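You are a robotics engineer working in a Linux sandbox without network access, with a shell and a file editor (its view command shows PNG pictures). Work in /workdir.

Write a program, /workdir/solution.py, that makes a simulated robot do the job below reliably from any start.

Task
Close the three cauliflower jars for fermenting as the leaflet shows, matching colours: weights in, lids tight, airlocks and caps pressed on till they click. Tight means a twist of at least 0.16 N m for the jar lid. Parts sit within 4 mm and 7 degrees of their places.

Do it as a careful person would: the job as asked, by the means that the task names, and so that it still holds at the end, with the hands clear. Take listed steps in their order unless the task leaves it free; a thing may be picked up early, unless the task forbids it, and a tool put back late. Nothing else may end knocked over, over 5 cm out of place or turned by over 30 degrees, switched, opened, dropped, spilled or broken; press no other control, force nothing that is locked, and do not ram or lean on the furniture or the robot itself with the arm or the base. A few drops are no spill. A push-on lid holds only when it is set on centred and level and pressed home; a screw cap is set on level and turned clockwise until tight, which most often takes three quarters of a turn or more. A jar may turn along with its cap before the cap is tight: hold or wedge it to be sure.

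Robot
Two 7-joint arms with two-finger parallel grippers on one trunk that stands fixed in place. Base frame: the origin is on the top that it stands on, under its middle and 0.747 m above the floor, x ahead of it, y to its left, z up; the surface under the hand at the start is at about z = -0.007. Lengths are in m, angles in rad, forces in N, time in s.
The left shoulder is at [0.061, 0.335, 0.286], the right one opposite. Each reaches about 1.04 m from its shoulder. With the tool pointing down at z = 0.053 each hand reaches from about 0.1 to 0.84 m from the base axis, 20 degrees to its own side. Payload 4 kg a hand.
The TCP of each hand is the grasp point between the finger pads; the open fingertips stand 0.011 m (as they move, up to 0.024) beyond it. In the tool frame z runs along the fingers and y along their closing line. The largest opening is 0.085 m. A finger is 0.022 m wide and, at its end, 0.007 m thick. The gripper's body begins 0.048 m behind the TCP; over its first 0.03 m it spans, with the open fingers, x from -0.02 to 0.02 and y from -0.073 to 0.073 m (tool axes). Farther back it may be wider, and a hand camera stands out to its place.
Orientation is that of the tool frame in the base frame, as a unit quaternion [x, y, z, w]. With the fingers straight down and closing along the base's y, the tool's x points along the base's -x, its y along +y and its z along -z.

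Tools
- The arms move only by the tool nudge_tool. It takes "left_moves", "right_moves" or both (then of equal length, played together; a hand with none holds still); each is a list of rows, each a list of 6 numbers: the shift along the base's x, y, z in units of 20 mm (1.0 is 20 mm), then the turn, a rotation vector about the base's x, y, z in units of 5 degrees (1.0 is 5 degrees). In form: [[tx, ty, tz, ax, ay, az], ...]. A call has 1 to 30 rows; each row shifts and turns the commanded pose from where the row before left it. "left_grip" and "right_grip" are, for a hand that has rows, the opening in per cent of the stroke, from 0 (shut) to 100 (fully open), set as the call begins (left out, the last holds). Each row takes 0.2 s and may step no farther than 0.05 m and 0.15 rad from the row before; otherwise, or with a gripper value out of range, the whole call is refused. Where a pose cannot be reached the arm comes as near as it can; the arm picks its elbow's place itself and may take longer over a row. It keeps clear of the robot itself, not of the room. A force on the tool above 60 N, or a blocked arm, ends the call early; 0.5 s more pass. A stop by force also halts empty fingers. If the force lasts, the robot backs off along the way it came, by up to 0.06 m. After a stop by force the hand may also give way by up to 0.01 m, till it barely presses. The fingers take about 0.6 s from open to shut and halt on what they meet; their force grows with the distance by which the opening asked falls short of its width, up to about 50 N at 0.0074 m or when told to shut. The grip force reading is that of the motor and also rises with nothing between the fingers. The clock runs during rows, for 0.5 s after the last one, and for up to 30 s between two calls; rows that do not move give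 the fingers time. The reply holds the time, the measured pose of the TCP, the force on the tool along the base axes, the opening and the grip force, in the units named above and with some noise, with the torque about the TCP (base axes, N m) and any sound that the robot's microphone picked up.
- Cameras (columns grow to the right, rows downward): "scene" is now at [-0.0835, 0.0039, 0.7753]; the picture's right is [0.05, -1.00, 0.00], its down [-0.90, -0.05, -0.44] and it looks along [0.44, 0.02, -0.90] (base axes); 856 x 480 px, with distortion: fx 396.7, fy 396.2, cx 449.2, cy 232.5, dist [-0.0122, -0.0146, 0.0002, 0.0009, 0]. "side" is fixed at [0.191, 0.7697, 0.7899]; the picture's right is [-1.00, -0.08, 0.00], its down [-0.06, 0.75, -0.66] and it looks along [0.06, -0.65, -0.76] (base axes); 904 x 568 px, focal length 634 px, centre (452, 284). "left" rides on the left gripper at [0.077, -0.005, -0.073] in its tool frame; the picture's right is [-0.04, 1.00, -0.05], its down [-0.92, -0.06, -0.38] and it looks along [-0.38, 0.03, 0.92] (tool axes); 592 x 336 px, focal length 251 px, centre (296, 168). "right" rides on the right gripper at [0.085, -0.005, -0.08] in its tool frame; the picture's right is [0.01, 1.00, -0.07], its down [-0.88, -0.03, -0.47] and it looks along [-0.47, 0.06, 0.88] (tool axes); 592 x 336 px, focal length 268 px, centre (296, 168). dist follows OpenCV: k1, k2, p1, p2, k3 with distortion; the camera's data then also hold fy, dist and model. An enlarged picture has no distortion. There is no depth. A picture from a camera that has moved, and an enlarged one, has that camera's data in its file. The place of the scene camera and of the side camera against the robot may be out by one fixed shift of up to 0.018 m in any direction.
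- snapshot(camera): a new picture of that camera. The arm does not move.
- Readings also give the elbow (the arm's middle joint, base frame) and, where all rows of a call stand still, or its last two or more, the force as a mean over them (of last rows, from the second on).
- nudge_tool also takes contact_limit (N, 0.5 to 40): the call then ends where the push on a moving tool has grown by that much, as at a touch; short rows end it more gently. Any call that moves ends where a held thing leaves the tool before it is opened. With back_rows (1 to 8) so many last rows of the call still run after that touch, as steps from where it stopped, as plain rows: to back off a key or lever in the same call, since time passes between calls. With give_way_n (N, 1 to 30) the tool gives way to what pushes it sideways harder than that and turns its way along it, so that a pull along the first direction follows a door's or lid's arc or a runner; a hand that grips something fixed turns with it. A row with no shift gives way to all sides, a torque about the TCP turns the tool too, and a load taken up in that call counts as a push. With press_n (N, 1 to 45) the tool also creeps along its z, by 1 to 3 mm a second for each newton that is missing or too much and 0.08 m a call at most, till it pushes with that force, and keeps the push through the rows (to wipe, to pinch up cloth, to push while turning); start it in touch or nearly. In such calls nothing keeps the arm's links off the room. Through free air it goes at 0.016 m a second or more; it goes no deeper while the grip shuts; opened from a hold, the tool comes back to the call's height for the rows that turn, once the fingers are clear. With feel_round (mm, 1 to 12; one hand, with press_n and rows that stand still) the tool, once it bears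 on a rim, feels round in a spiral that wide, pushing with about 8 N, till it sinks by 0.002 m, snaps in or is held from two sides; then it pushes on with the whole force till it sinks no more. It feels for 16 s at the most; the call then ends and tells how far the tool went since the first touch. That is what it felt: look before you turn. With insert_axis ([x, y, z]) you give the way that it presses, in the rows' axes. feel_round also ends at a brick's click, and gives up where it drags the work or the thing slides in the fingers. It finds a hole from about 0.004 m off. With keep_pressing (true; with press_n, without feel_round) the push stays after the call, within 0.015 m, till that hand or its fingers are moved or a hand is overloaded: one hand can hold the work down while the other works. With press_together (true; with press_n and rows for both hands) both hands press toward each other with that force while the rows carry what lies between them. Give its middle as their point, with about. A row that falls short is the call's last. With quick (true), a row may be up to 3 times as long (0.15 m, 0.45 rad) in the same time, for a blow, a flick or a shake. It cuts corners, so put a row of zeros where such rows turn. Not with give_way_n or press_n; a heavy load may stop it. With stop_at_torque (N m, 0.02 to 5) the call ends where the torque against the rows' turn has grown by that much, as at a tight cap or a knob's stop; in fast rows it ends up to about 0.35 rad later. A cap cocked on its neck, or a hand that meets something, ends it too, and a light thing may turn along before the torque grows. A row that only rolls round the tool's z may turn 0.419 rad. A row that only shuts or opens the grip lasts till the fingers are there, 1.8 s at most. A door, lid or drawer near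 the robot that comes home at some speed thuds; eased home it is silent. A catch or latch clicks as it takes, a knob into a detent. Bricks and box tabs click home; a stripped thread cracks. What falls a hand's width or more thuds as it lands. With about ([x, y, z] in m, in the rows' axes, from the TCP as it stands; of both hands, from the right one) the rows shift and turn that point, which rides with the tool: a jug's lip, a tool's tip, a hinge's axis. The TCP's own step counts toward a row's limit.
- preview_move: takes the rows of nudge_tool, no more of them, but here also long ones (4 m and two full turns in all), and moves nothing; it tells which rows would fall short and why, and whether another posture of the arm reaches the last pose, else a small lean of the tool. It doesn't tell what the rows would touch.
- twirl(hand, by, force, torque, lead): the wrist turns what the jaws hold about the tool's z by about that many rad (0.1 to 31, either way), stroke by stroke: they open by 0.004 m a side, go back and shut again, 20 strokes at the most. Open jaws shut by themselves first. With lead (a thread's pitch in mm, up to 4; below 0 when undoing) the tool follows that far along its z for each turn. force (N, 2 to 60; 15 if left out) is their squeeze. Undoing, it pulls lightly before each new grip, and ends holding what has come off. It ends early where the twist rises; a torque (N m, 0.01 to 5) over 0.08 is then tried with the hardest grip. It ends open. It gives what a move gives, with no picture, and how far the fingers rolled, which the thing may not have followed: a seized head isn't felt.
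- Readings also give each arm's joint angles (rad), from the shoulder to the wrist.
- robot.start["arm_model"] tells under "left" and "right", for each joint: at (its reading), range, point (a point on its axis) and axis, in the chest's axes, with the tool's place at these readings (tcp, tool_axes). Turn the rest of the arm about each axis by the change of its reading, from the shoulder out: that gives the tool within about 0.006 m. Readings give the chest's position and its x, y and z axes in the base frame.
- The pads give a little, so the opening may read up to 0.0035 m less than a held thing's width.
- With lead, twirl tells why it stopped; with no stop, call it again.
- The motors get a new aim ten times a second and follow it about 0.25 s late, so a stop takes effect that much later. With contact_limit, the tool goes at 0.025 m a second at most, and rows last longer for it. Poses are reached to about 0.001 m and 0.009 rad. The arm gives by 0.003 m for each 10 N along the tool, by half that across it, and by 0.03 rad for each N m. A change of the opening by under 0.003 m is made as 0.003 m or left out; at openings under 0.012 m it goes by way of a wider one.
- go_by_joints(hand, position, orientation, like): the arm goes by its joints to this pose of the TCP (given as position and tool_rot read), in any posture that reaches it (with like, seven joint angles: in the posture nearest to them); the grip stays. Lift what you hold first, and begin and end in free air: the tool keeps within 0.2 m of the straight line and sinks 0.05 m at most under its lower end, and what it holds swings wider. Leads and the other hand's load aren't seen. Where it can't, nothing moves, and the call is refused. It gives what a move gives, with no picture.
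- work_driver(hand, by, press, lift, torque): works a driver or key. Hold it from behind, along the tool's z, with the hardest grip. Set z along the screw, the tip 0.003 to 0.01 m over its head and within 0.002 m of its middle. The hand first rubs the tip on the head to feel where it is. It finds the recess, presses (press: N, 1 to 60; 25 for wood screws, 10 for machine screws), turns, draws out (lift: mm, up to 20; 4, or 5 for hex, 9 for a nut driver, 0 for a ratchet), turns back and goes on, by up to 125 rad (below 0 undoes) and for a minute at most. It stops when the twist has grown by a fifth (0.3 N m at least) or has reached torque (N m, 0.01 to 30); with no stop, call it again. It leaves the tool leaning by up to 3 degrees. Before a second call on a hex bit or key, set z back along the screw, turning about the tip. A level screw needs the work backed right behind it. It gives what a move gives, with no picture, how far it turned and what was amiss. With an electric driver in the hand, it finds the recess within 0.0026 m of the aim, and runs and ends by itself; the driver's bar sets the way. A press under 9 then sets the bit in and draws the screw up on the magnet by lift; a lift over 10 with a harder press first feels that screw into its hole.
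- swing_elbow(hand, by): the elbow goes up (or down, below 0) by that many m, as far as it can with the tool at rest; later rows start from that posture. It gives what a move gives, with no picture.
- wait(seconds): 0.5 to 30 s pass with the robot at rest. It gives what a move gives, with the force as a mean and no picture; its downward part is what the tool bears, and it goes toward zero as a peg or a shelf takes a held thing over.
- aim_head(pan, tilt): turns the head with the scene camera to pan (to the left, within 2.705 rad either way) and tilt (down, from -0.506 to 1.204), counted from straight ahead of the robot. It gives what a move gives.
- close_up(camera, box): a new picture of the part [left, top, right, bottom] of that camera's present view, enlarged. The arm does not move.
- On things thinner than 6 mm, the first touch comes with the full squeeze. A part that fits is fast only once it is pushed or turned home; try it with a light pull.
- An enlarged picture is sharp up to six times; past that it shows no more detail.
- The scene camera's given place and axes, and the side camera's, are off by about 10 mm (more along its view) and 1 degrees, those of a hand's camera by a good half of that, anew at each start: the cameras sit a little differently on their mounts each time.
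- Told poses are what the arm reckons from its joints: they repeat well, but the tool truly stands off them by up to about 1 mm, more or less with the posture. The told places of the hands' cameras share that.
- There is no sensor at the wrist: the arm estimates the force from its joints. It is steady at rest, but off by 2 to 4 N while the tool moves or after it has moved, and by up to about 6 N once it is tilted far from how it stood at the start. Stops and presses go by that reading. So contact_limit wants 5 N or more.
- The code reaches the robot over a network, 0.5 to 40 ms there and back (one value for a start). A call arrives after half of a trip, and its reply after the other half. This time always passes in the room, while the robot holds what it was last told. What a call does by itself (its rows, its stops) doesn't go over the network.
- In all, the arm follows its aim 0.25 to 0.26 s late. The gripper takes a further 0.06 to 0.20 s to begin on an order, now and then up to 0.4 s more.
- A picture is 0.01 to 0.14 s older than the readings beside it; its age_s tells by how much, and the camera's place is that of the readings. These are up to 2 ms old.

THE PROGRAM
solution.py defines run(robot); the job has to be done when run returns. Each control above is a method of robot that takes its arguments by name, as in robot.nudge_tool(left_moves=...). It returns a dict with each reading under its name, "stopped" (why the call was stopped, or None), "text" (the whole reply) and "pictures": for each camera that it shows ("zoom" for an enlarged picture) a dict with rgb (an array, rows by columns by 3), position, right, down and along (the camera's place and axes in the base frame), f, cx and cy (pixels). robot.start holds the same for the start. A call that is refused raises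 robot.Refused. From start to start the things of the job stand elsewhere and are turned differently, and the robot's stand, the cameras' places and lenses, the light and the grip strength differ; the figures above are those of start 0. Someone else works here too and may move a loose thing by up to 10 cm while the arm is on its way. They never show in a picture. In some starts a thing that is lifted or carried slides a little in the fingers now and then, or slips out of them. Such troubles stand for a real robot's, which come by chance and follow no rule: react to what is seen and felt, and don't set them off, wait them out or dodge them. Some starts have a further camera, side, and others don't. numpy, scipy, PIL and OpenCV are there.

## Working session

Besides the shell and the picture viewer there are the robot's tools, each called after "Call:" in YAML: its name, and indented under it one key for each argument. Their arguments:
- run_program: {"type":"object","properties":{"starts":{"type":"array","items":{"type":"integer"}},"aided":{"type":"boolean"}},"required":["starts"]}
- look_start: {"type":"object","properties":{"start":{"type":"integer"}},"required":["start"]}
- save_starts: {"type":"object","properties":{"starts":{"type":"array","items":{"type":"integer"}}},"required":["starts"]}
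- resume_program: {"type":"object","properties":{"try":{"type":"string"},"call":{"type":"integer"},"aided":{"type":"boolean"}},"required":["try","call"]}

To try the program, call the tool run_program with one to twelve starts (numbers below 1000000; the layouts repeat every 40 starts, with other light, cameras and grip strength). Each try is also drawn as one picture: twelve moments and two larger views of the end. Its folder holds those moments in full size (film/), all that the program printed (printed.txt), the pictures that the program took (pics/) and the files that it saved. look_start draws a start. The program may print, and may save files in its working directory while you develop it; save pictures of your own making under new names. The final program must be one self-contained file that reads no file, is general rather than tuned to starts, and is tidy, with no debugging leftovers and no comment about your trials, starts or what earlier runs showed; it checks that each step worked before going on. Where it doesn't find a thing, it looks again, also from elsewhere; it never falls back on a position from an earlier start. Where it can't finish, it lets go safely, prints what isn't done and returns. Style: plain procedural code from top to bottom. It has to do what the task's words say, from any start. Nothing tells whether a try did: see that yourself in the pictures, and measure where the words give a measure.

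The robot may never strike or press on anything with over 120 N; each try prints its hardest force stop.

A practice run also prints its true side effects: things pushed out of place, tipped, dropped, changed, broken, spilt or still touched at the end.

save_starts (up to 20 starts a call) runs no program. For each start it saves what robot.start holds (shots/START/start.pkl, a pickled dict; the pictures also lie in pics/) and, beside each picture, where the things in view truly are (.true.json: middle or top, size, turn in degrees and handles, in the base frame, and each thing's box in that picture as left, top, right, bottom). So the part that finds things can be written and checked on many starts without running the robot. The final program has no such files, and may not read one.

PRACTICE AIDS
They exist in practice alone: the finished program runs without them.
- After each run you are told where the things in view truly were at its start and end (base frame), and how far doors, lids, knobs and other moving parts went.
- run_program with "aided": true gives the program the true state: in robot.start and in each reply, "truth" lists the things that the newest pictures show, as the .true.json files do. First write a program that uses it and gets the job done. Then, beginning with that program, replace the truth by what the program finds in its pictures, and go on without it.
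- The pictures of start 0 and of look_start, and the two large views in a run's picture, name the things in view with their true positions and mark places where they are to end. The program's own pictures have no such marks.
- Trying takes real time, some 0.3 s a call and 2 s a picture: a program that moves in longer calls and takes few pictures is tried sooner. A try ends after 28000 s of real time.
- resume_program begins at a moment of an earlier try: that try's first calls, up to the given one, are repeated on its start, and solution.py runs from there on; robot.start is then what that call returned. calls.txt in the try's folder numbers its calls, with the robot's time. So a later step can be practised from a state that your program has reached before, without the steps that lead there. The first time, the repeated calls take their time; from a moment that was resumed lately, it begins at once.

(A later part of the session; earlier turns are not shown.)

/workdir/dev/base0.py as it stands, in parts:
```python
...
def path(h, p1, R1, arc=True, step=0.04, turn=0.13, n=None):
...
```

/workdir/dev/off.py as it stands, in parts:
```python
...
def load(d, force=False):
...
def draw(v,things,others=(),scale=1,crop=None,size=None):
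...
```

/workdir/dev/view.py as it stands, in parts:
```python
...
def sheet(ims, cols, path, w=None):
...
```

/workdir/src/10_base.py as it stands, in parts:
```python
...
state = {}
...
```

```bash
cd /workdir && cat src/34_fit.py src/35_colour.py src/36_find.py; cat build.sh
```

```text
# ---------------------------------------------------------------- fitting a thing to the pictures

FAINT = 0.022  # the change of tone from pixel to pixel at which an edge counts half


def edge_field(tones):
    """For each pixel, how clear an edge it is on (0 to 1), at twice the angle of the edge's normal."""
    across, down = (cv2.Sobel(tones, cv2.CV_32F, k, 1 - k, scale=1 / 8) for k in (1, 0))
    aa, dd, ad = (cv2.transform(a * b, np.ones((1, 3))) for a, b in ((across, across), (down, down), (across, down)))
    return cv2.merge([aa - dd, 2 * ad]) / (aa + dd + FAINT ** 2)[..., None]


def nearest_views(views, point, count):
    """The nearest views that have the point in sight."""
    showing = [view for view in views if inside(view, project(view, point), 10)
               and not hidden(point[None], view["o"], view["cover"], 0.003)[0]]
    return sorted(showing, key=lambda view: norm(view["o"] - point))[:count]


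def sightings(thing, views, others):
    """Each view that shows enough of the thing, with the edges that it shows."""
    found = []
    for view in views:
        if inside(view, project(view, middle_of(thing)), -80):
            points, directions = edges(thing, view["o"], others + view["cover"])
            shown = inside(view, project(view, points), 4)
            if shown.sum() >= 15:
                found.append((view, points[shown], directions[shown]))
    return found


def agreement(view, points, directions):
    """How well the view's edges run along these lines, from -1 to 1 for each point."""
    if "field" not in view:
        view["field"] = edge_field(view["tones"])
    pixels = project(view, points)
    x, y = np.moveaxis(unit(project(view, points + 1e-4 * directions) - pixels), -1, 0)
    field = sample(view["field"], pixels)
    return (field[..., 0] * (y * y - x * x) - field[..., 1] * 2 * x * y) * inside(view, pixels)


def match(thing, views, others):
    """The share of the thing's edges that the views confirm."""
    marks = [agreement(view, points[None], directions)[0] for view, points, directions in sightings(thing, views, others)]
    return float(np.concatenate(marks).mean()) if marks else 0.0


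def shifted(thing, pivot, change):
    turn = rot(change[3:])
    return {**thing, "pos": pivot + change[:3] + turn @ (thing["pos"] - pivot), "axes": turn @ thing["axes"]}


def slack(shift, turn, axes=np.eye(3)):
    """How far a pose may be out along and about these axes, as a matrix of six changes of pose."""
    return np.kron(np.eye(2), axes) * np.r_[np.ones(3) * shift, np.ones(3) * turn]


def search(thing, views, others, pivot, spread, rounds=4):
    """Try many poses within the spread round the pivot, closing in on the one that matches best."""
    dice, best, top = np.random.default_rng(0), np.zeros(6), 0.0
    for width in 0.55 ** np.arange(rounds):
        trials = best + width * np.vstack([np.zeros(6), dice.normal(size=(250, 6))])
        changes = trials @ spread.T
        turns = np.swapaxes(rot(changes[:, 3:]) @ rot(changes[0, 3:]).T, 1, 2)
        seen, marks = sightings(shifted(thing, pivot, changes[0]), views, others), [np.zeros((len(trials), 1))]
        for view, points, directions in seen:
            pick = dice.permutation(len(points))[:300 // len(seen)]
            moved = (points[pick] - pivot - changes[0, :3]) @ turns + pivot + changes[:, None, :3]
            marks.append(agreement(view, moved, directions[pick] @ turns))
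        marks = np.hstack(marks).mean(1) - 0.002 * norm(trials) ** 2
        best, top = trials[marks.argmax()], marks.max()
    return {**shifted(thing, pivot, spread @ best), "match": top}


def refine(thing, views, others, spread, reach=0.003):
    """Draw the thing's edges onto the nearest edges in the views."""
    start, pivot, change = thing, middle_of(thing), np.zeros(6)
    steps = np.arange(-8, 9)
    for reach in reach * np.array([1, 1, 0.6, 0.4, 0.3]):
        rows, misses = [np.eye(6)], [-change]
        for view, points, directions in sightings(thing, views, others):
            pixels = project(view, points)
            along = unit(project(view, points + 1e-4 * directions) - pixels)
            normal = along[:, ::-1] * [1, -1]
            scale = view["f"] / ((pivot - view["o"]) @ view["R"][:, 2])
            span = max(reach * scale, 1.2)
            pace = max(span / 4, 0.6)
            line = pixels[:, None] + pace * steps[:, None] * normal[:, None]
            tones = sum(sample(view["tones"], line + side * along[:, None]) for side in (-1, 0, 1)) / 3
            slope = norm(tones[:, 2:] - tones[:, :-2]) / (2 * min(pace, 1.2))
            before, at, after = slope[:, :-2], slope[:, 1:-1], slope[:, 2:]
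            offset = pace * (steps[2:-2] + 0.5 * (after - before) / np.maximum(2 * at - before - after, 1e-9))
            worth = ((at >= before) & (at > after)) * at ** 2 / (at ** 2 + FAINT ** 2) * np.exp(-(offset / span) ** 2)
            pick = np.arange(len(points)), worth.argmax(1)
            weight = np.sqrt(worth[pick]) / max(1.5, 0.001 * scale)
            arm = points - pivot - (spread @ change)[:3]
            moves = [project(view, points + 1e-3 * (column[:3] + np.cross(column[3:], arm))) for column in spread.T]
            rows.append(((np.array(moves) - pixels) * normal).sum(2).T * 1e3 * weight[:, None])
            misses.append(np.clip(offset[pick], -99, 99) * weight)
        change = change + np.linalg.lstsq(np.vstack(rows), np.concatenate(misses), rcond=None)[0]
        thing = shifted(start, pivot, spread @ change)
    return {**thing, "match": match(thing, views, others)}


# ---------------------------------------------------------------- colours

HUES = {"yellow": (47, 23, 0.36), "purple": (300, 48, 0.14), "red": (5, 23, 0.36)}  # middle, range, least saturation
TINTS = {"yellow": (1, 1, -2), "purple": (1, -3, 2), "red": (2, -1, -1)}
PAINT = {"weight": (0.013, 0.007), "lid": (0.021, 0.012), "airlock": (0.007, 0.027), "cap": (0.011, 0.007)}


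def hsv(shades):
    """Hue in degrees and saturation of an array of RGB shades."""
    flat = cv2.cvtColor(np.asarray(shades, np.float32).reshape(1, -1, 3), cv2.COLOR_RGB2HSV)
    return np.moveaxis(flat.reshape(np.shape(shades)), -1, 0)[:2]


def unlike(colour, shades):
    """How far the shades are from that colour (none stands for white); from 1 on they are of another."""
    hue, saturation = hsv(shades)
    if colour is None:
        return (saturation / 0.33) ** 4
    middle, scope, least = HUES[colour]
    return np.maximum(np.abs(wrap(hue - middle, 360)) / scope, least / (saturation + 0.01)) ** 4


def shade_of(thing, views, others):
    """The shade of a part's body, or of a jar's labels."""
    if thing["kind"] == "jar":
        label = np.array([[0.0295, y, z] for y in np.linspace(-0.016, 0.016, 7) for z in (0.031, 0.036, 0.041)])
        spots, others = np.vstack([label @ rot(UP * k * np.pi / 2) for k in range(4)]), others + solids_of([thing])
    else:
        radius, height = PAINT[thing["kind"]]
        spots = np.array([radius * level(k * np.pi / 6) + height * UP for k in range(12)])
    points, shades = thing["pos"] + spots @ thing["axes"].T, [np.ones((1, 3))]
    for view in views:
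        pixels = project(view, points)
        shown = inside(view, pixels) & ~hidden(points, view["o"], others + view["cover"], 0.0)
        if thing["kind"] == "jar":
            shown &= (unit(view["o"] - points) @ thing["axes"] * np.round(spots / 0.04) * [1, 1, 0]).sum(1) > 0.15
        shades.append(sample(view["rgb"], pixels[None])[0][shown] + 1.0)
    shades = np.vstack(shades)
    return np.median(shades / shades.max(1, keepdims=True), axis=0)


# ---------------------------------------------------------------- finding the things

CELL, CELLS = 0.002, (370, 700)  # the plan of the table
PLAN = np.moveaxis(np.indices(CELLS), 0, -1) * CELL + [0.02, -0.7]
ENOUGH = {"holder": 0.55, "jar": 0.33, "weight": 0.3, "lid": 0.55, "airlock": 0.33, "cap": 0.55, "stands": 0.0}  # the least match


def plan_of(views, height, measure):
    """The mean over the views of a measure of the level plane at that height; what lies in it stays sharp."""
    total, count = np.zeros(CELLS + (3,), np.float32), np.full(CELLS, 0.5, np.float32)
    for view in views:
        if "worth" not in view:
            rows, columns = view["rgb"].shape[:2]
            flat = (np.dstack(np.meshgrid(range(2, columns, 4), range(2, rows, 4))) - view["centre"]) / view["f"]
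            rays = np.dstack([flat, np.ones(flat.shape[:2])]) @ view["R"].T
            steep = np.clip(-4 * unit(rays)[..., 2] - 2.4, 0, 1).astype(np.float32)
            steep.flat[hidden(view["o"] + 0.3 * rays.reshape(-1, 3), view["o"], view["cover"], 0.002)] = 0
            view["worth"] = cv2.resize(steep, (columns, rows))
        low = np.clip((view["o"][:2] - 0.45 - PLAN[0, 0]) / CELL, 0, np.array(CELLS) - 8).astype(int)
        high = np.clip((view["o"][:2] + 0.45 - PLAN[0, 0]) / CELL, low + 8, CELLS).astype(int)
        lens = np.column_stack([[view["f"], 0, 0], [0, view["f"], 0], [*view["centre"], 1]])
        warp = lens @ view["R"].T @ np.column_stack([[0, CELL, 0], [CELL, 0, 0], [*PLAN[tuple(low)], height] - view["o"]])
        tones, worth = (cv2.warpPerspective(image, warp, (high - low)[::-1], borderMode=border,
                                            flags=cv2.INTER_LINEAR | cv2.WARP_INVERSE_MAP)
                        for image, border in ((view["tones"], cv2.BORDER_REPLICATE), (view["worth"], 0)))
        values = measure(tones)
        total[low[0]:high[0], low[1]:high[1], :values.shape[2]] += values * worth[..., None]
        count[low[0]:high[0], low[1]:high[1]] += worth
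    return total / count[..., None]


def free_cells(things, margin):
    """The cells of the plan that lie farther than the margin from these things."""
    taken = np.zeros(CELLS, np.uint8)
    for middle, axes, half, corner in solids_of(things):
        ends = np.vstack([rim(end * half[2] * UP, half, corner) for end in (-1, 1)]) @ axes.T + middle
        cells = np.round((ends[:, :2] - PLAN[0, 0]) / CELL).astype(np.int32)
        cv2.fillConvexPoly(taken, cv2.convexHull(cells[:, ::-1]), 1)
    return cv2.distanceTransform(1 - taken, cv2.DIST_L2, 5) * CELL > margin


def peaks(marks, count):
    """The cells of the highest peaks."""
    cells = np.argwhere((marks > 0) & (marks == cv2.dilate(marks, np.ones((15, 15)))))
    return sorted(map(tuple, cells), key=lambda cell: -marks[cell])[:count]


def resting(kind, place, height, axes):
    """A thing with its middle over that place, at that height over the table."""
    return make_thing(kind, [*place, state["table"] + height] - axes[:, 2] * length_of(kind) / 2, axes)


def sweep(kind, poses, survey, allowed, count):
    """Slide a thing's outline over the plan in each pose (height, axes); give it at its best places."""
    best, which = np.zeros(CELLS, np.float32), np.zeros(CELLS, int)
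    for index, pose in enumerate(poses):
        points, directions = edges(resting(kind, (0, 0), *pose), 5 * UP)
        pick = np.flatnonzero((np.abs(directions[:, 2]) < 0.7) & (points[:, 2] < 0.15))
        pick = pick[::1 + len(pick) // 120]
        marks = np.zeros(CELLS, np.float32)
        for point, (x, y) in zip(points[pick], unit(directions[pick, :2]).tolist()):
            layer = round(point[2] / 0.004)
            if layer not in survey:
                fields = np.moveaxis(plan_of(survey["views"], layer * 0.004, edge_field), 2, 0)[:2]
                survey[layer] = [np.pad(field, 100) for field in fields]
            row, column = np.round(point[:2] / CELL).astype(int) + 100
            for field, share in zip(survey[layer], (x * x - y * y, -2 * x * y)):
                cv2.scaleAdd(field[row:row + CELLS[0], column:column + CELLS[1]], share / len(pick), marks, marks)
        which[marks > best] = index
        best = np.maximum(best, marks)
    return [resting(kind, PLAN[cell], *poses[which[cell]]) for cell in peaks(best * allowed, count)]


def turned(height, period, step):
    """Upright poses at that height, turned in steps through the period (both in degrees)."""
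    return [(height, rot(UP * angle)) for angle in np.radians(np.arange(0, period, step))]


def guess_airlocks(colours, survey, allowed, others):
    """Airlocks at the blots of their colours, each standing or lying as it matches best."""
    tones = plan_of(survey["views"], state["table"] + 0.026, lambda tones: tones)
    tint = tones - tones.mean(2, keepdims=True)
    blots = cv2.GaussianBlur(tint, (0, 0), 3.5) - cv2.GaussianBlur(tint, (0, 0), 12)
    shades = np.maximum(np.exp(cv2.GaussianBlur(2 * tones - tint, (0, 0), 2) / 1.5) - 1 / 3, 0.01)
    lying = [frame(level(k * np.pi / 8), UP) for k in range(16)]
    guesses = []
    for colour in colours:
        for cell in peaks(np.float32(blots @ TINTS[colour] * allowed * (unlike(colour, shades) < 1)), 3):
            views = nearest_views(survey["views"], np.r_[PLAN[cell], 0.02], 4)
            trials = [resting("airlock", PLAN[cell] + 0.008 * axes[:2, 2], 0.022, axes) for axes in lying]
            trials = [search(trial, views, others, middle_of(trial), slack(0.004, [0.12, 0.08, 0], trial["axes"]), 2)
                      for trial in trials]
            guesses += sorted(trials, key=lambda trial: -trial["match"])[:2]
            if guesses[-2]["match"] > ENOUGH["airlock"]:
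                break
    return guesses + sweep("airlock", [(0.0495, np.eye(3))], survey, allowed, 3)


def settled(thing):
    """The thing as it would stand at its place: on the table, on a board or aslant on a board's edge."""
    middle, radius = middle_of(thing), BODIES[thing["kind"]][0][1][0]
    probes = np.r_[middle[:2], state["table"] + BOARD / 2] + 0.001 * np.array([[0, 0, 0], [1, 0, 0], [0, 1, 0]])
    beyond, *slope = distance_to(solids_of(state["boards"]), probes)
    axes = rot(swing(thing["axes"][:, 2], UP)) @ thing["axes"]
    poses = [(BOARD, axes)] * int(beyond < 0.004) + [(0, axes)] * int(beyond > radius - 0.005)
    if 0 < beyond < 1.5 * radius:
        tilt = BOARD / (radius + min(beyond, 0.6 * radius))
        poses.append((radius * tilt, rot(tilt * unit(np.cross(UP, [*(slope - beyond), 0]))) @ axes))
    return [resting(thing["kind"], middle[:2], floor + length_of(thing["kind"]) / 2, axes) for floor, axes in poses]


def fit_loose(guess, views, others):
    """Fit a thing that lies somewhere about the guess; it stands as it should unless the views say otherwise."""
    views, kind = nearest_views(views, middle_of(guess), 8), guess["kind"]
    spread = slack(0.003, [0.1, 0.1, 0.2 * (kind == "jar")], guess["axes"])
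    free = search(guess, views, others, point_on(guess, 0.7 * length_of(kind)), spread, 5)
    fits = [refine(free, views, others, slack(0.005, 0.15))]
    if kind != "airlock":
        fits += [refine(thing, views, others, slack([0.005, 0.005, 0], [0.01, 0.01, 0.2] if thing["axes"][2, 2] < 0.999 else [0, 0, 0.2]))
                 for thing in settled(fits[0])]
    return max(fits, key=lambda thing: thing["match"] - 0.06 * (thing is fits[0]))


def find(kind, colours, survey, known):
    """The loose things of that kind and these colours that the survey shows besides the known things."""
    others, views = solids_of(known), survey["views"]
    if kind == "airlock":
        allowed = free_cells([thing for thing in known if thing["kind"] != "stands"], 0.004)
        guesses = guess_airlocks(colours, survey, allowed, others)
    else:
        poses = [pose for floor in (0, BOARD) for pose in turned(floor + length_of(kind) / 2, 90, 10 if kind == "jar" else 90)]
        guesses = sweep(kind, poses, survey, free_cells(known, 0.01), len(colours) + (4 if kind == "cap" else 2))
    found = []
    for thing in sorted((fit_loose(guess, views, others) for guess in guesses), key=lambda thing: -thing["match"]):
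        if thing["match"] > ENOUGH[kind] and distance_to(solids_of(found), middle_of(thing)) > 0.01:
            found.append(thing)
    shades = [shade_of(thing, views, others + solids_of(found[:k] + found[k + 1:])) for k, thing in enumerate(found)]
    # The labels on the glass are small and pale, so the jars are only compared with one another.
    misfit = np.reshape([-0.1 * np.log(shade) @ unit(TINTS[colour]) if kind == "jar" else min(unlike(colour, shade), 2)
                         for shade in shades for colour in colours], (len(found), len(colours)))
    pairs = linear_sum_assignment((misfit.T - [thing["match"] for thing in found]).T)
    return [{**found[i], "colour": colours[k], "shade": shades[i]} for i, k in zip(*pairs) if misfit[i, k] < 1]


def best_fit(guesses, survey, known, rise=0.0):
    """The best of these guesses at a thing that stands flat, if it is good enough."""
    fits = [refine(guess, survey["views"], solids_of(known), slack([0.01, 0.01, rise], [0, 0, 0.1]), 0.005) for guess in guesses]
    return [thing for thing in sorted(fits, key=lambda thing: -thing["match"])[:1] if thing["match"] > ENOUGH.get(thing["kind"], 0.4)]


def quarter_turns(things):
    return [{**thing, "axes": thing["axes"] @ rot(UP * k * np.pi / 2)} for thing in things for k in range(4)]


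def find_holder(survey):
    poses = [pose for height in (0.01, 0.018, 0.026) for pose in turned(height, 180, 2)]
    return best_fit(quarter_turns(sweep("holder", poses, survey, True, 1))[::2], survey, [], 0.01)


def find_slab(kind, survey, known):
    return best_fit(sweep(kind, turned(length_of(kind) / 2, 180, 2), survey, free_cells(known, 0.07), 3), survey, [])


def find_leaflet(cloud, known):
    """The solid of the leaflet, which leans back: the slanting plane with most of the room's points on it."""
    points = cloud[(cloud[:, 2] > state["table"] + 0.02) & (cloud[:, 0] > 0.2) & (distance_to(solids_of(known), cloud) > 0.02)]
    dice, best = np.random.default_rng(0), points[:0]
    for _ in range(300 * (len(points) > 12)):
        a, b, c = dice.choice(points, 3, replace=False)
        normal = unit(np.cross(b - a, c - a))
        on_it = points[np.abs((points - a) @ normal) < 0.004]
        if 0.2 < abs(normal[2]) < 0.8 and len(on_it) > len(best):
            best = on_it
    if len(best) < 12:
        return []
    axes = frame(np.linalg.svd(best - best.mean(0), full_matrices=False)[2][2], UP)
    ends = np.percentile((best - best.mean(0)) @ axes[:, 1], [2, 98])
    middle = best.mean(0) + axes @ [(0.14 - best[:, 2].mean()) / axes[2, 0], ends.mean(), 0]
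    return placed([prism(0.15 / axes[2, 0], np.ptp(ends) / 2 + 0.05, -0.006, 0.006)], middle, axes)
#!/bin/sh
# build.sh [dev]: joins the sources into solution.py
cd /workdir
if [ "$1" = dev ]; then cat src/[0-9]*.py dev/trace.py $2 > solution.py; else cat src/[0-9]*.py > solution.py; fi
python3 -c "exec(open('solution.py').read())" && wc -l solution.py
```

```bash
cd /workdir && cat runs/012_start10/out.txt | cut -c1-220; ls runs/012_start4 | head -50; cat dev/off.py dev/view.py
```

```text
  48   91.3    found 12 missing [('airlock', ['yellow', 'purple', 'red'])]
  48   91.3    found airlock purple m0.54 t89/90 e[-0.6  0.6  0.3]; airlock yellow m0.52 t89/90 e[-0.   0.5  1.2]; airlock red m0.51 t89/90 e[-1.1 -0.1  0.5]; missing []
  48   91.3 PART jar yellow cpu 22
  48   91.3    grasp left upright at [329.6 304.4  74.4] lean 0 open 0.074 cost 0.0 cpu 0.0
  51  116.4    check jar d [ 0.8 -0.3  0. ] m0.68 t0/0 e[ 0.4 -0.8  1. ]
  60  129.4    hold jar d [ 0.7 -0.1 -1. ] [-0.2  0.5  0.1] m0.63 t0/0 e[ 0.  -1.6  1.7] w 0.0581
  61  129.4    check holder d [ 0.1 -1.1  0. ] m0.93 t0/0 e[-0.3 -0.9  1. ]
  66  136.7       nudge_tool left  [267.2  24.7  80.2] F [ 0.3 -0.8 -2.3] w 0.0581
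  68  138.3 PART jar purple cpu 22
  68  138.3    grasp left upright at [349.  406.3  74.4] lean 0 open 0.074 cost 0.1 cpu 0.0
  72  144.8    check jar d [0.5 1.2 0. ] m0.69 t0/0 e[-0.5  0.5  1. ]
  82  159.3    hold jar d [ 1.6  0.4 -3.6] [-0.1 -0.6  0.8] m0.57 t1/0 e[2.1 0.3 4.3] w 0.0581
  83  159.3    check holder d [0.5 1.6 0. ] m0.95 t0/0 e[0.2 0.7 1. ]
  88  166.1       nudge_tool left  [353.6  29.6  81. ] F [ 0.7  0.  -1.6] w 0.0581
  90  167.7 PART jar red cpu 23
  90  167.7    grasp left upright at [408.1 475.3  74.4] lean 0 open 0.074 cost 0.0 cpu 0.0
  94  173.5    check jar d [ 0.6  1.6 -0. ] m0.63 t0/0 e[-0.4  0.8  1. ]
 105  189.0    hold jar d [ 1.2  0.7 -1.5] [-0.2  0.3  0.4] m0.57 t0/0 e[1.  0.8 2.3] w 0.0581
 106  189.0    check holder d [-0.2 -0.7  0. ] m0.87 t0/0 e[-0. -0.  1.]
 111  196.3       nudge_tool left  [442.3  33.1  80.7] F [ 1.1  1.6 -2.6] w 0.0581
 113  198.2 PART weight yellow cpu 23
 113  198.2    grasp left upright at [296.5 508.2  35.1] lean 0 open 0.031 cost 0.0 cpu 0.0
 117  204.2    check weight d [0.1 1.1 0. ] m0.56 t0/0 e[-0.4  0.3  1. ]
 127  217.3    hold weight d [-2.4 -0.4  3.7] [0.4 3.7 0.1] m0.55 t4/0 e[-2.2  2.  -2.4] w 0.0144
 128  217.3    check jar d [-0.5  1.3  0. ] m0.71 t0/0 e[0.2 0.  1. ]
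 133  224.8       nudge_tool left  [269.1  21.5 132.2] F [-0.9  1.5  0.1] w 0.0144
 135  226.6 PART weight purple cpu 23
 135  226.6    grasp right upright at [ 195.6 -140.9   36.2] lean 7 open 0.031 cost 0.4 cpu 0.0
 140  236.4    check weight d [-0.  -0.7  0. ] m0.64 t0/0 e[-0.2  1.   1. ]
 149  246.3    hold weight d [-2.  -0.9  3.6] [0.8 6.4 0. ] m0.59 t6/0 e[-2.  -2.  -1.9] w 0.0144
 150  246.3    check jar d [-3.   0.3  0. ] m0.64 t0/0 e[-1.5  0.3  1. ]
 154  253.4 PART weight red cpu 24
 154  253.4    grasp left upright at [197.3 463.4  34.7] lean 14 open 0.031 cost 1.0 cpu 0.0
 159  261.1    check weight d [1.1 1.2 0. ] m0.44 t17/19 e[0.6 1.1 1.5]
 167  273.4    hold weight d [-2.2  0.   3.1] [0.3 8.2 0.1] m0.59 t8/3 e[-0.7  1.9 -1.5] w 0.0144
 168  273.4    check jar d [-0.5 -1.9  0. ] m0.61 t0/0 e[ 0.2 -1.2  1. ]
 173  280.8       nudge_tool left  [445.3  19.5 133.7] F [-1.5  1.6  0.9] w 0.0144
 175  282.4 PART lid yellow cpu 24
 175  282.4    grasp right upright at [283.6 -84.5  24.1] lean 0 open 0.071 cost 0.1 cpu 0.1
 180  293.3    check lid d [-0.6  0.6  0. ] m0.88 t0/0 e[-1.   1.1  1.5]
 189  303.9    hold lid d [-0.6 -0.5  1.9] [0.3 1.7 0.2] m0.79 t2/0 e[-0.9  0.9 -0.2] w 0.0559
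 190  303.9    check jar d [0.6 0.3 0. ] m0.65 t0/0 e[-0.2  0.3  1. ]
 195  310.0       nudge_tool right  [266.5  26.5 131.6] F [ 0.9 -0.9  4.8] w 0.0559
 197  312.0    grasp right upright at [266.9  24.5 131.1] lean 0 open 0.071 cost 0.0 cpu 0.0
 201  317.3    check lid d [0.6 0.5 0. ] m0.78 t0/0 e[-0.5  1.   0.5]
 208  368.8       twirl right  [266.4  26.1 127.1] F [-0.2 -0.9  1.5] w 0.0684 fingers rolled: 9.111 strokes: 5 stopped: the twist at the wrist rose to the torque asked for
 208  368.8 PART lid purple cpu 24
 208  368.8    grasp right upright at [ 285.6 -165.8   24.1] lean 0 open 0.071 cost 0.1 cpu 0.1
 212  374.1    check lid d [0.9 0.2 0. ] m0.81 t0/0 e[0.4 0.4 1.5]
 221  385.0    hold lid d [0.  0.2 0.8] [ 0.2  2.5 -0.9] m0.84 t2/0 e[-0.7  0.6  0.2] w 0.0547
 222  385.0    check jar d [0.3 0.8 0. ] m0.68 t0/0 e[-1.2  1.1  1. ]
 225  389.6       nudge_tool right  [354.6  30.8 131.8] F [ 0.4 -1.   2.4] w 0.0547
 227  391.2    grasp right upright at [353.9  30.8 131.1] lean 0 open 0.071 cost 0.0 cpu 0.0
 231  394.7    check lid d [0.2 0.2 0. ] m0.83 t0/0 e[0.1 1.  0.5]
 235  453.0       twirl right  [354.9  30.2 127.1] F [-1.8 -1.4 -0.2] w 0.0699 fingers rolled: 9.477 strokes: 6 stopped: the twist at the wrist rose to the torque asked for
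 235  453.0 PART lid red cpu 25
 235  453.0    grasp right upright at [ 330.2 -234.5   24.1] lean 0 open 0.071 cost 0.0 cpu 0.1
 239  457.4    check lid d [ 1.1 -0.5  0. ] m0.83 t0/0 e[0.3 0.1 1.5]
 246  467.2    hold lid d [ 0.3 -0.1  0.7] [ 0.   2.6 -0.9] m0.87 t3/0 e[-0.1  0.4  0.1] w 0.0555
 247  467.2    check jar d [-0.3  1.5 -0. ] m0.56 t1/0 e[-1.2  1.3  1. ]
 255  475.9    grasp right upright at [442.1  32.9 131.1] lean 0 open 0.071 cost 0.0 cpu 0.0
 259  478.7    check lid d [-0.1  0.1  0. ] m0.85 t0/0 e[0.1 2.  0.5]
 262  528.3       twirl right  [443.1  33.3 126. ] F [-0.2 -1.3  0.3] w 0.0695 fingers rolled: 9.215 strokes: 5 stopped: the twist at the wrist rose to the torque asked for
 262  528.3 PART airlock yellow cpu 25
 262  528.3    grasp right across at [ 373.9 -156.7   31.8] lean 1 open 0.047 cost 0.9 cpu 0.1
 266  533.0    check airlock d [1.5 1.5 0. ] m0.70 t89/90 e[1.5 1.9 1.2]
 273  544.2    hold airlock d [0.4 0.  0. ] [-0.  0. -0.] m0.59 t45/46 e[ 0.9 -0.4  0.9] w 0.0304
 276  550.5    hold airlock d [0. 0. 0.] [-0.  0. -0.] m0.58 t45/46 e[ 1.  -0.4  0.8] w 0.0304
 285  566.8    hold airlock d [-0.3  0.3  0. ] [-0. -0. -0.] m0.75 t0/1 e[ 0.  -0.   0.3] w 0.0304
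 286  566.8    check lid d [-1.1  0.6  0. ] m0.88 t0/0 e[ 0.5 -0.4  0.5]
 291  573.1       nudge_tool left  [267.   25.8 187.1] F [1.5 2.2 2.5] w 0.0304
 292  575.2       nudge_tool left 22 [267.2  25.1 186.9] F [-1.2  5.9 21.6] w 0.0304
 293  577.3       nudge_tool left 33 [266.9  24.9 185.9] F [-2.8  7.3 34.4] w 0.0304 heard: snap
 296  580.1 PART airlock purple cpu 26
 296  580.1    grasp right ends at [ 454.5 -245.3   10.3] lean 1 open 0.085 cost 22.4 cpu 0.7
 301  595.0    check airlock d [ 1.6 -0.4  0. ] m0.61 t89/90 e[1.1 0.2 0.3]
 303  598.1       nudge_tool right  [ 455.7 -245.7   32.1] F [-1.8 -0.5  2.2] w 0.0851
 303  598.1 TROUBLE airlock purple a finger has met something ['fit_part', 'pick', 'close_on']
 313  607.6    found airlock purple m0.50 t87/90 e[ 0.2  0.3 -0.7]; missing [('cap', ['red'])]
 321  624.7       nudge_tool right  [ 339.7 -303.   298.3] F [ 0.5 -2.3 -0.4] w 0.0851 the right upper arm leant on something, up to 37 N hardest press of base, trunk or arm so far: 31 N
 322  624.7    found missing [('cap', ['red'])]
 332  647.2    found missing [('cap', ['purple', 'red'])]
 341  665.0    found missing [('cap', ['yellow', 'purple', 'red'])]
 341  665.0 PART airlock purple cpu 44
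 341  665.0    grasp right ends at [ 454.9 -245.3   10.5] lean 1 open 0.085 cost 25.9 cpu 0.7
 345  686.8    check airlock d [ 2.3 -0.6  0. ] m0.67 t89/90 e[2.1 0.  0.5]
 347  689.9       nudge_tool right  [ 457.1 -246.    32.1] F [ 1.1 -2.   0.2] w 0.0851 hardest press of base, trunk or arm so far: 31 N
 347  689.9 TROUBLE airlock purple a finger has met something ['fit_part', 'pick', 'close_on']
 357  699.6    found airlock purple m0.51 t88/90 e[0.1 0.6 0.1]; missing [('cap', ['yellow', 'purple', 'red'])]
 365  716.1       nudge_tool right  [ 339.4 -301.4  299.7] F [-1.5  0.3  1.1] w 0.0851 the right upper arm leant on something, up to 20 N hardest press of base, trunk or arm so far: 31 N
 366  716.1    found missing [('cap', ['yellow', 'purple', 'red'])]
 376  738.1    found missing [('cap', ['yellow', 'purple', 'red'])]
 385  755.6    found missing [('cap', ['yellow', 'purple', 'red'])]
 385  755.6 PART airlock purple cpu 63
 385  755.6    grasp right ends at [ 455.  -245.2   10.7] lean 0 open 0.085 cost 29.0 cpu 0.7
 389  777.0    check airlock d [ 1.4 -0.1  0. ] m0.63 t90/90 e[1.4 0.7 0.7]
 392  780.8       nudge_tool right  [ 456.2 -244.9   31.1] F [-0.3 -0.9  1.8] w 0.0855 hardest press of base, trunk or arm so far: 31 N
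 392  780.8 TROUBLE airlock purple a finger has met something ['fit_part', 'pick', 'close_on']
 402  790.3    found airlock purple m0.50 t87/90 e[-0.1  0.6  0.3]; missing [('cap', ['yellow', 'purple', 'red'])]
 410  807.6       nudge_tool right  [ 340.3 -302.2  299.5] F [-2.3  0.7  0.1] w 0.0851 the right upper arm leant on something, up to 40 N hardest press of base, trunk or arm so far: 39 N
 411  807.6    found missing [('cap', ['yellow', 'purple', 'red'])]
 421  829.8    found missing [('cap', ['yellow', 'purple', 'red'])]
 430  847.5    found missing [('cap', ['yellow', 'purple', 'red'])]
 431  859.1 END cpu 82
calls.txt
film
film.png
out.txt
pics
printed.txt
solution.py
v0048_part.pkl
v0048_survey.pkl
v0051_check.pkl
v0058_hold.pkl
v0059_check.pkl
v0066_part.pkl
v0070_check.pkl
v0080_hold.pkl
v0081_check.pkl
v0088_part.pkl
v0092_check.pkl
v0103_hold.pkl
v0104_check.pkl
v0111_part.pkl
v0115_check.pkl
v0120_hold.pkl
v0121_check.pkl
v0125_part.pkl
v0130_check.pkl
v0139_hold.pkl
v0140_check.pkl
v0147_part.pkl
v0150_check.pkl
v0161_hold.pkl
v0162_check.pkl
v0169_part.pkl
v0172_check.pkl
v0179_hold.pkl
v0180_check.pkl
v0191_check.pkl
v0201_survey.pkl
v0210_survey.pkl
v0219_survey.pkl
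v0229_part.pkl
v0229_survey.pkl
v0232_check.pkl
v0240_hold.pkl
v0241_check.pkl
import sys, glob, pickle, time, os, numpy as np
sys.path.insert(0,'/workdir/dev')
from view import sheet
np.set_printoptions(precision=4, suppress=True, linewidth=200)
for f in sorted(glob.glob('/workdir/src/[0-8]*.py')): exec(compile(open(f).read(),f,'exec'))
def load(d, force=False):
    L=pickle.load(open(d+'/log.pkl','rb'))
    state.clear(); state['mount']={h:np.zeros(6) for h in SIDE}
    V=[make_view(p,p['cam'],p['tcp'],p['tool'],p.get('width',0.085)) for p in L if p['cam'] in SIDE]
    for v,p in zip(V,[p for p in L if p['cam'] in SIDE]): v['tag']=p['tag']; v['truth']=p.get('truth')
    if os.path.exists(d+'/cal.pkl') and not force:
        state['mount'],cloud=pickle.load(open(d+'/cal.pkl','rb'))
        for v in V: correct(v)
    else:
        cloud=calibrate([v for v in V if v['tag'] in ('ring','down','cal')][:22]); pickle.dump((state['mount'],cloud),open(d+'/cal.pkl','wb'))
        for v in V: correct(v)
    T={}
    for p in L:
        for t in (p.get('truth0') or [])+(p.get('truth') or []): T[(t['name'],tuple(t['centre']))]=t
    return V,cloud,list(T.values())
def ortho(v,c,ex,ey,w,h,res):
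    a,b=np.meshgrid((np.arange(int(w/res))-int(w/res)//2)*res,-(np.arange(int(h/res))-int(h/res)//2)*res)
    X=np.array(c)+a[...,None]*np.array(ex)+b[...,None]*np.array(ey)
    uv=project(v,X); im=sample(v['rgb'],uv); im[~inside(v,uv,0)]=0
    return im
def grid(im,res,g=0.01):
    h,w=im.shape[:2]; a,b=np.meshgrid((np.arange(w)-w//2)*res,(np.arange(h)-h//2)*res); im=im.copy()
    m=(np.abs((a+g/2)%g-g/2)<res/2)|(np.abs((b+g/2)%g-g/2)<res/2); im[m]=im[m]*0.7+np.array([0,0,70]); m=(np.abs(a)<res/2)|(np.abs(b)<res/2); im[m]=(0,255,255); return im
RUNS=sorted(glob.glob('/workdir/runs/01[01]_start*'),key=lambda d:int(d.split('start')[1]))
def draw(v,things,others=(),scale=1,crop=None,size=None):
    im=v['rgb']; off=np.zeros(2)
    if crop is not None:
        c=project(v,np.array(crop)); h=size*v['f']/((np.array(crop)-v['o'])@v['R'][:,2])/2; scale=150/h; off=c-h
        im=cv2.warpAffine(im,np.array([[scale,0,-off[0]*scale],[0,scale,-off[1]*scale]]),(300,300),flags=cv2.INTER_CUBIC)
    else: im=cv2.warpAffine(im,np.array([[scale,0,0],[0,scale,0.]]),(int(im.shape[1]*scale),int(im.shape[0]*scale)),flags=cv2.INTER_CUBIC)
    for t in things:
        P,_=edges(t,v['o'],list(others)+v['cover'])
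        for q in (project(v,P)-off)*scale:
            if np.abs(q).max()<1e4: cv2.circle(im,(int(q[0]*8),int(q[1]*8)),7,(0,255,255),-1,cv2.LINE_AA,3)
    return im
def kind_of(t):
    n=t['name']
    return 'holder' if 'holder' in n else 'lid' if 'lid' in n else 'cap' if 'cap' in n else 'weight' if 'weight' in n else 'airlock' if n=='airlock' else 'jar' if 'jar' in n else n
import cv2, numpy as np, pickle, sys
def sheet(ims, cols, path, w=None):
    w = w or ims[0].shape[1]; h = int(round(ims[0].shape[0]*w/ims[0].shape[1]))
    out=[]
    for i in ims:
        s=min(w/i.shape[1],h/i.shape[0]); j=cv2.resize(i,None,fx=s,fy=s,interpolation=cv2.INTER_AREA if s<1 else cv2.INTER_CUBIC)[:h,:w]
        if j.ndim==2: j=np.dstack([j]*3)
        c=np.zeros((h,w,3),np.uint8); c[:j.shape[0],:j.shape[1]]=j; out.append(c)
    while len(out)%cols: out.append(np.zeros_like(out[0]))
    cv2.imwrite(path, np.vstack([np.hstack(out[i:i+cols]) for i in range(0,len(out),cols)])[:,:,::-1])
if __name__=='__main__':
    L=pickle.load(open(sys.argv[1]+'/log.pkl','rb'))
    idx=eval(sys.argv[2]) if len(sys.argv)>2 else range(len(L))
    sheet([L[i]['rgb'] for i in idx], int(sys.argv[3]) if len(sys.argv)>3 else 3, '/workdir/tmp/a.png', int(sys.argv[4]) if len(sys.argv)>4 else None)
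```

```bash
cd /workdir && cat >> dev/off.py <<'EOF'
def rec(path):
    d=pickle.load(open(path,'rb')); state.clear(); state.update(d['state'])
    for v in d.get('views',[]):
        v['rgb']=cv2.imdecode(v['png'],1); t=1.5*np.log(cv2.GaussianBlur(v['rgb'].astype(np.float32),(0,0),0.8)/180+1/3); v['tones']=t-0.5*t.mean(2,keepdims=True)
    return d
EOF
cat > dev/show.py <<'EOF'
import sys; sys.path.insert(0,'/workdir/dev')
from off import *
run=sys.argv[1]; ims=[]
for n in sys.argv[2:]:
    raw=n.endswith('r'); n=n.rstrip('r')
    for p in sorted(glob.glob('/workdir/runs/%s/v%04d_*.pkl'%(run,int(n)))):
        d=rec(p)
        for v in d.get('views',[]):
            t=d.get('fit') or d.get('thing')
            ims.append(v['rgb'] if raw else draw(v,[t] if t else state['things'],d.get('others',[])))
sheet(ims,min(len(ims),3 if len(ims)>4 else 2),'/workdir/tmp/a.png',600 if len(ims)>4 else 800)
EOF
python3 dev/show.py 012_start4 121 139 140 161 162 180 191 241; sed -n 120,182p runs/012_start4/calls.txt | cut -c1-150
```

```text
120 214.1 s close_up
121 214.2 s close_up
122 215.2 s nudge_tool
123 219.5 s nudge_tool
124 225.0 s nudge_tool
125 225.8 s nudge_tool
126 226.6 s nudge_tool
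127 230.0 s go_by_joints
128 231.8 s go_by_joints
129 233.0 s nudge_tool
130 233.0 s close_up
131 233.8 s nudge_tool
132 234.5 s nudge_tool
133 235.2 s nudge_tool
134 236.0 s nudge_tool
135 238.1 s nudge_tool
136 239.3 s nudge_tool
137 240.7 s nudge_tool
138 243.4 s go_by_joints
139 243.4 s close_up
140 243.5 s close_up
141 244.5 s nudge_tool
142 245.2 s nudge_tool
143 245.9 s nudge_tool
144 246.7 s nudge_tool
145 250.7 s nudge_tool
146 252.2 s nudge_tool
147 252.9 s nudge_tool
148 256.2 s go_by_joints
149 257.3 s nudge_tool
150 257.4 s close_up
151 258.1 s nudge_tool
152 258.9 s nudge_tool
153 261.0 s nudge_tool
154 261.8 s nudge_tool
155 262.5 s nudge_tool
156 263.2 s nudge_tool
157 264.0 s nudge_tool
158 265.1 s nudge_tool
159 266.6 s nudge_tool
160 268.6 s go_by_joints
161 268.6 s close_up
162 268.7 s close_up
163 269.7 s nudge_tool
164 270.5 s nudge_tool
165 271.2 s nudge_tool
166 272.0 s nudge_tool
167 276.0 s nudge_tool
168 277.0 s nudge_tool
169 277.7 s nudge_tool
170 281.7 s go_by_joints
171 282.8 s nudge_tool
172 282.8 s close_up
173 283.6 s nudge_tool
174 284.4 s nudge_tool
175 287.1 s nudge_tool
176 288.7 s nudge_tool
177 290.3 s nudge_tool
178 293.5 s go_by_joints
179 293.5 s close_up
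180 293.6 s close_up
181 294.6 s nudge_tool
182 295.3 s nudge_tool
```

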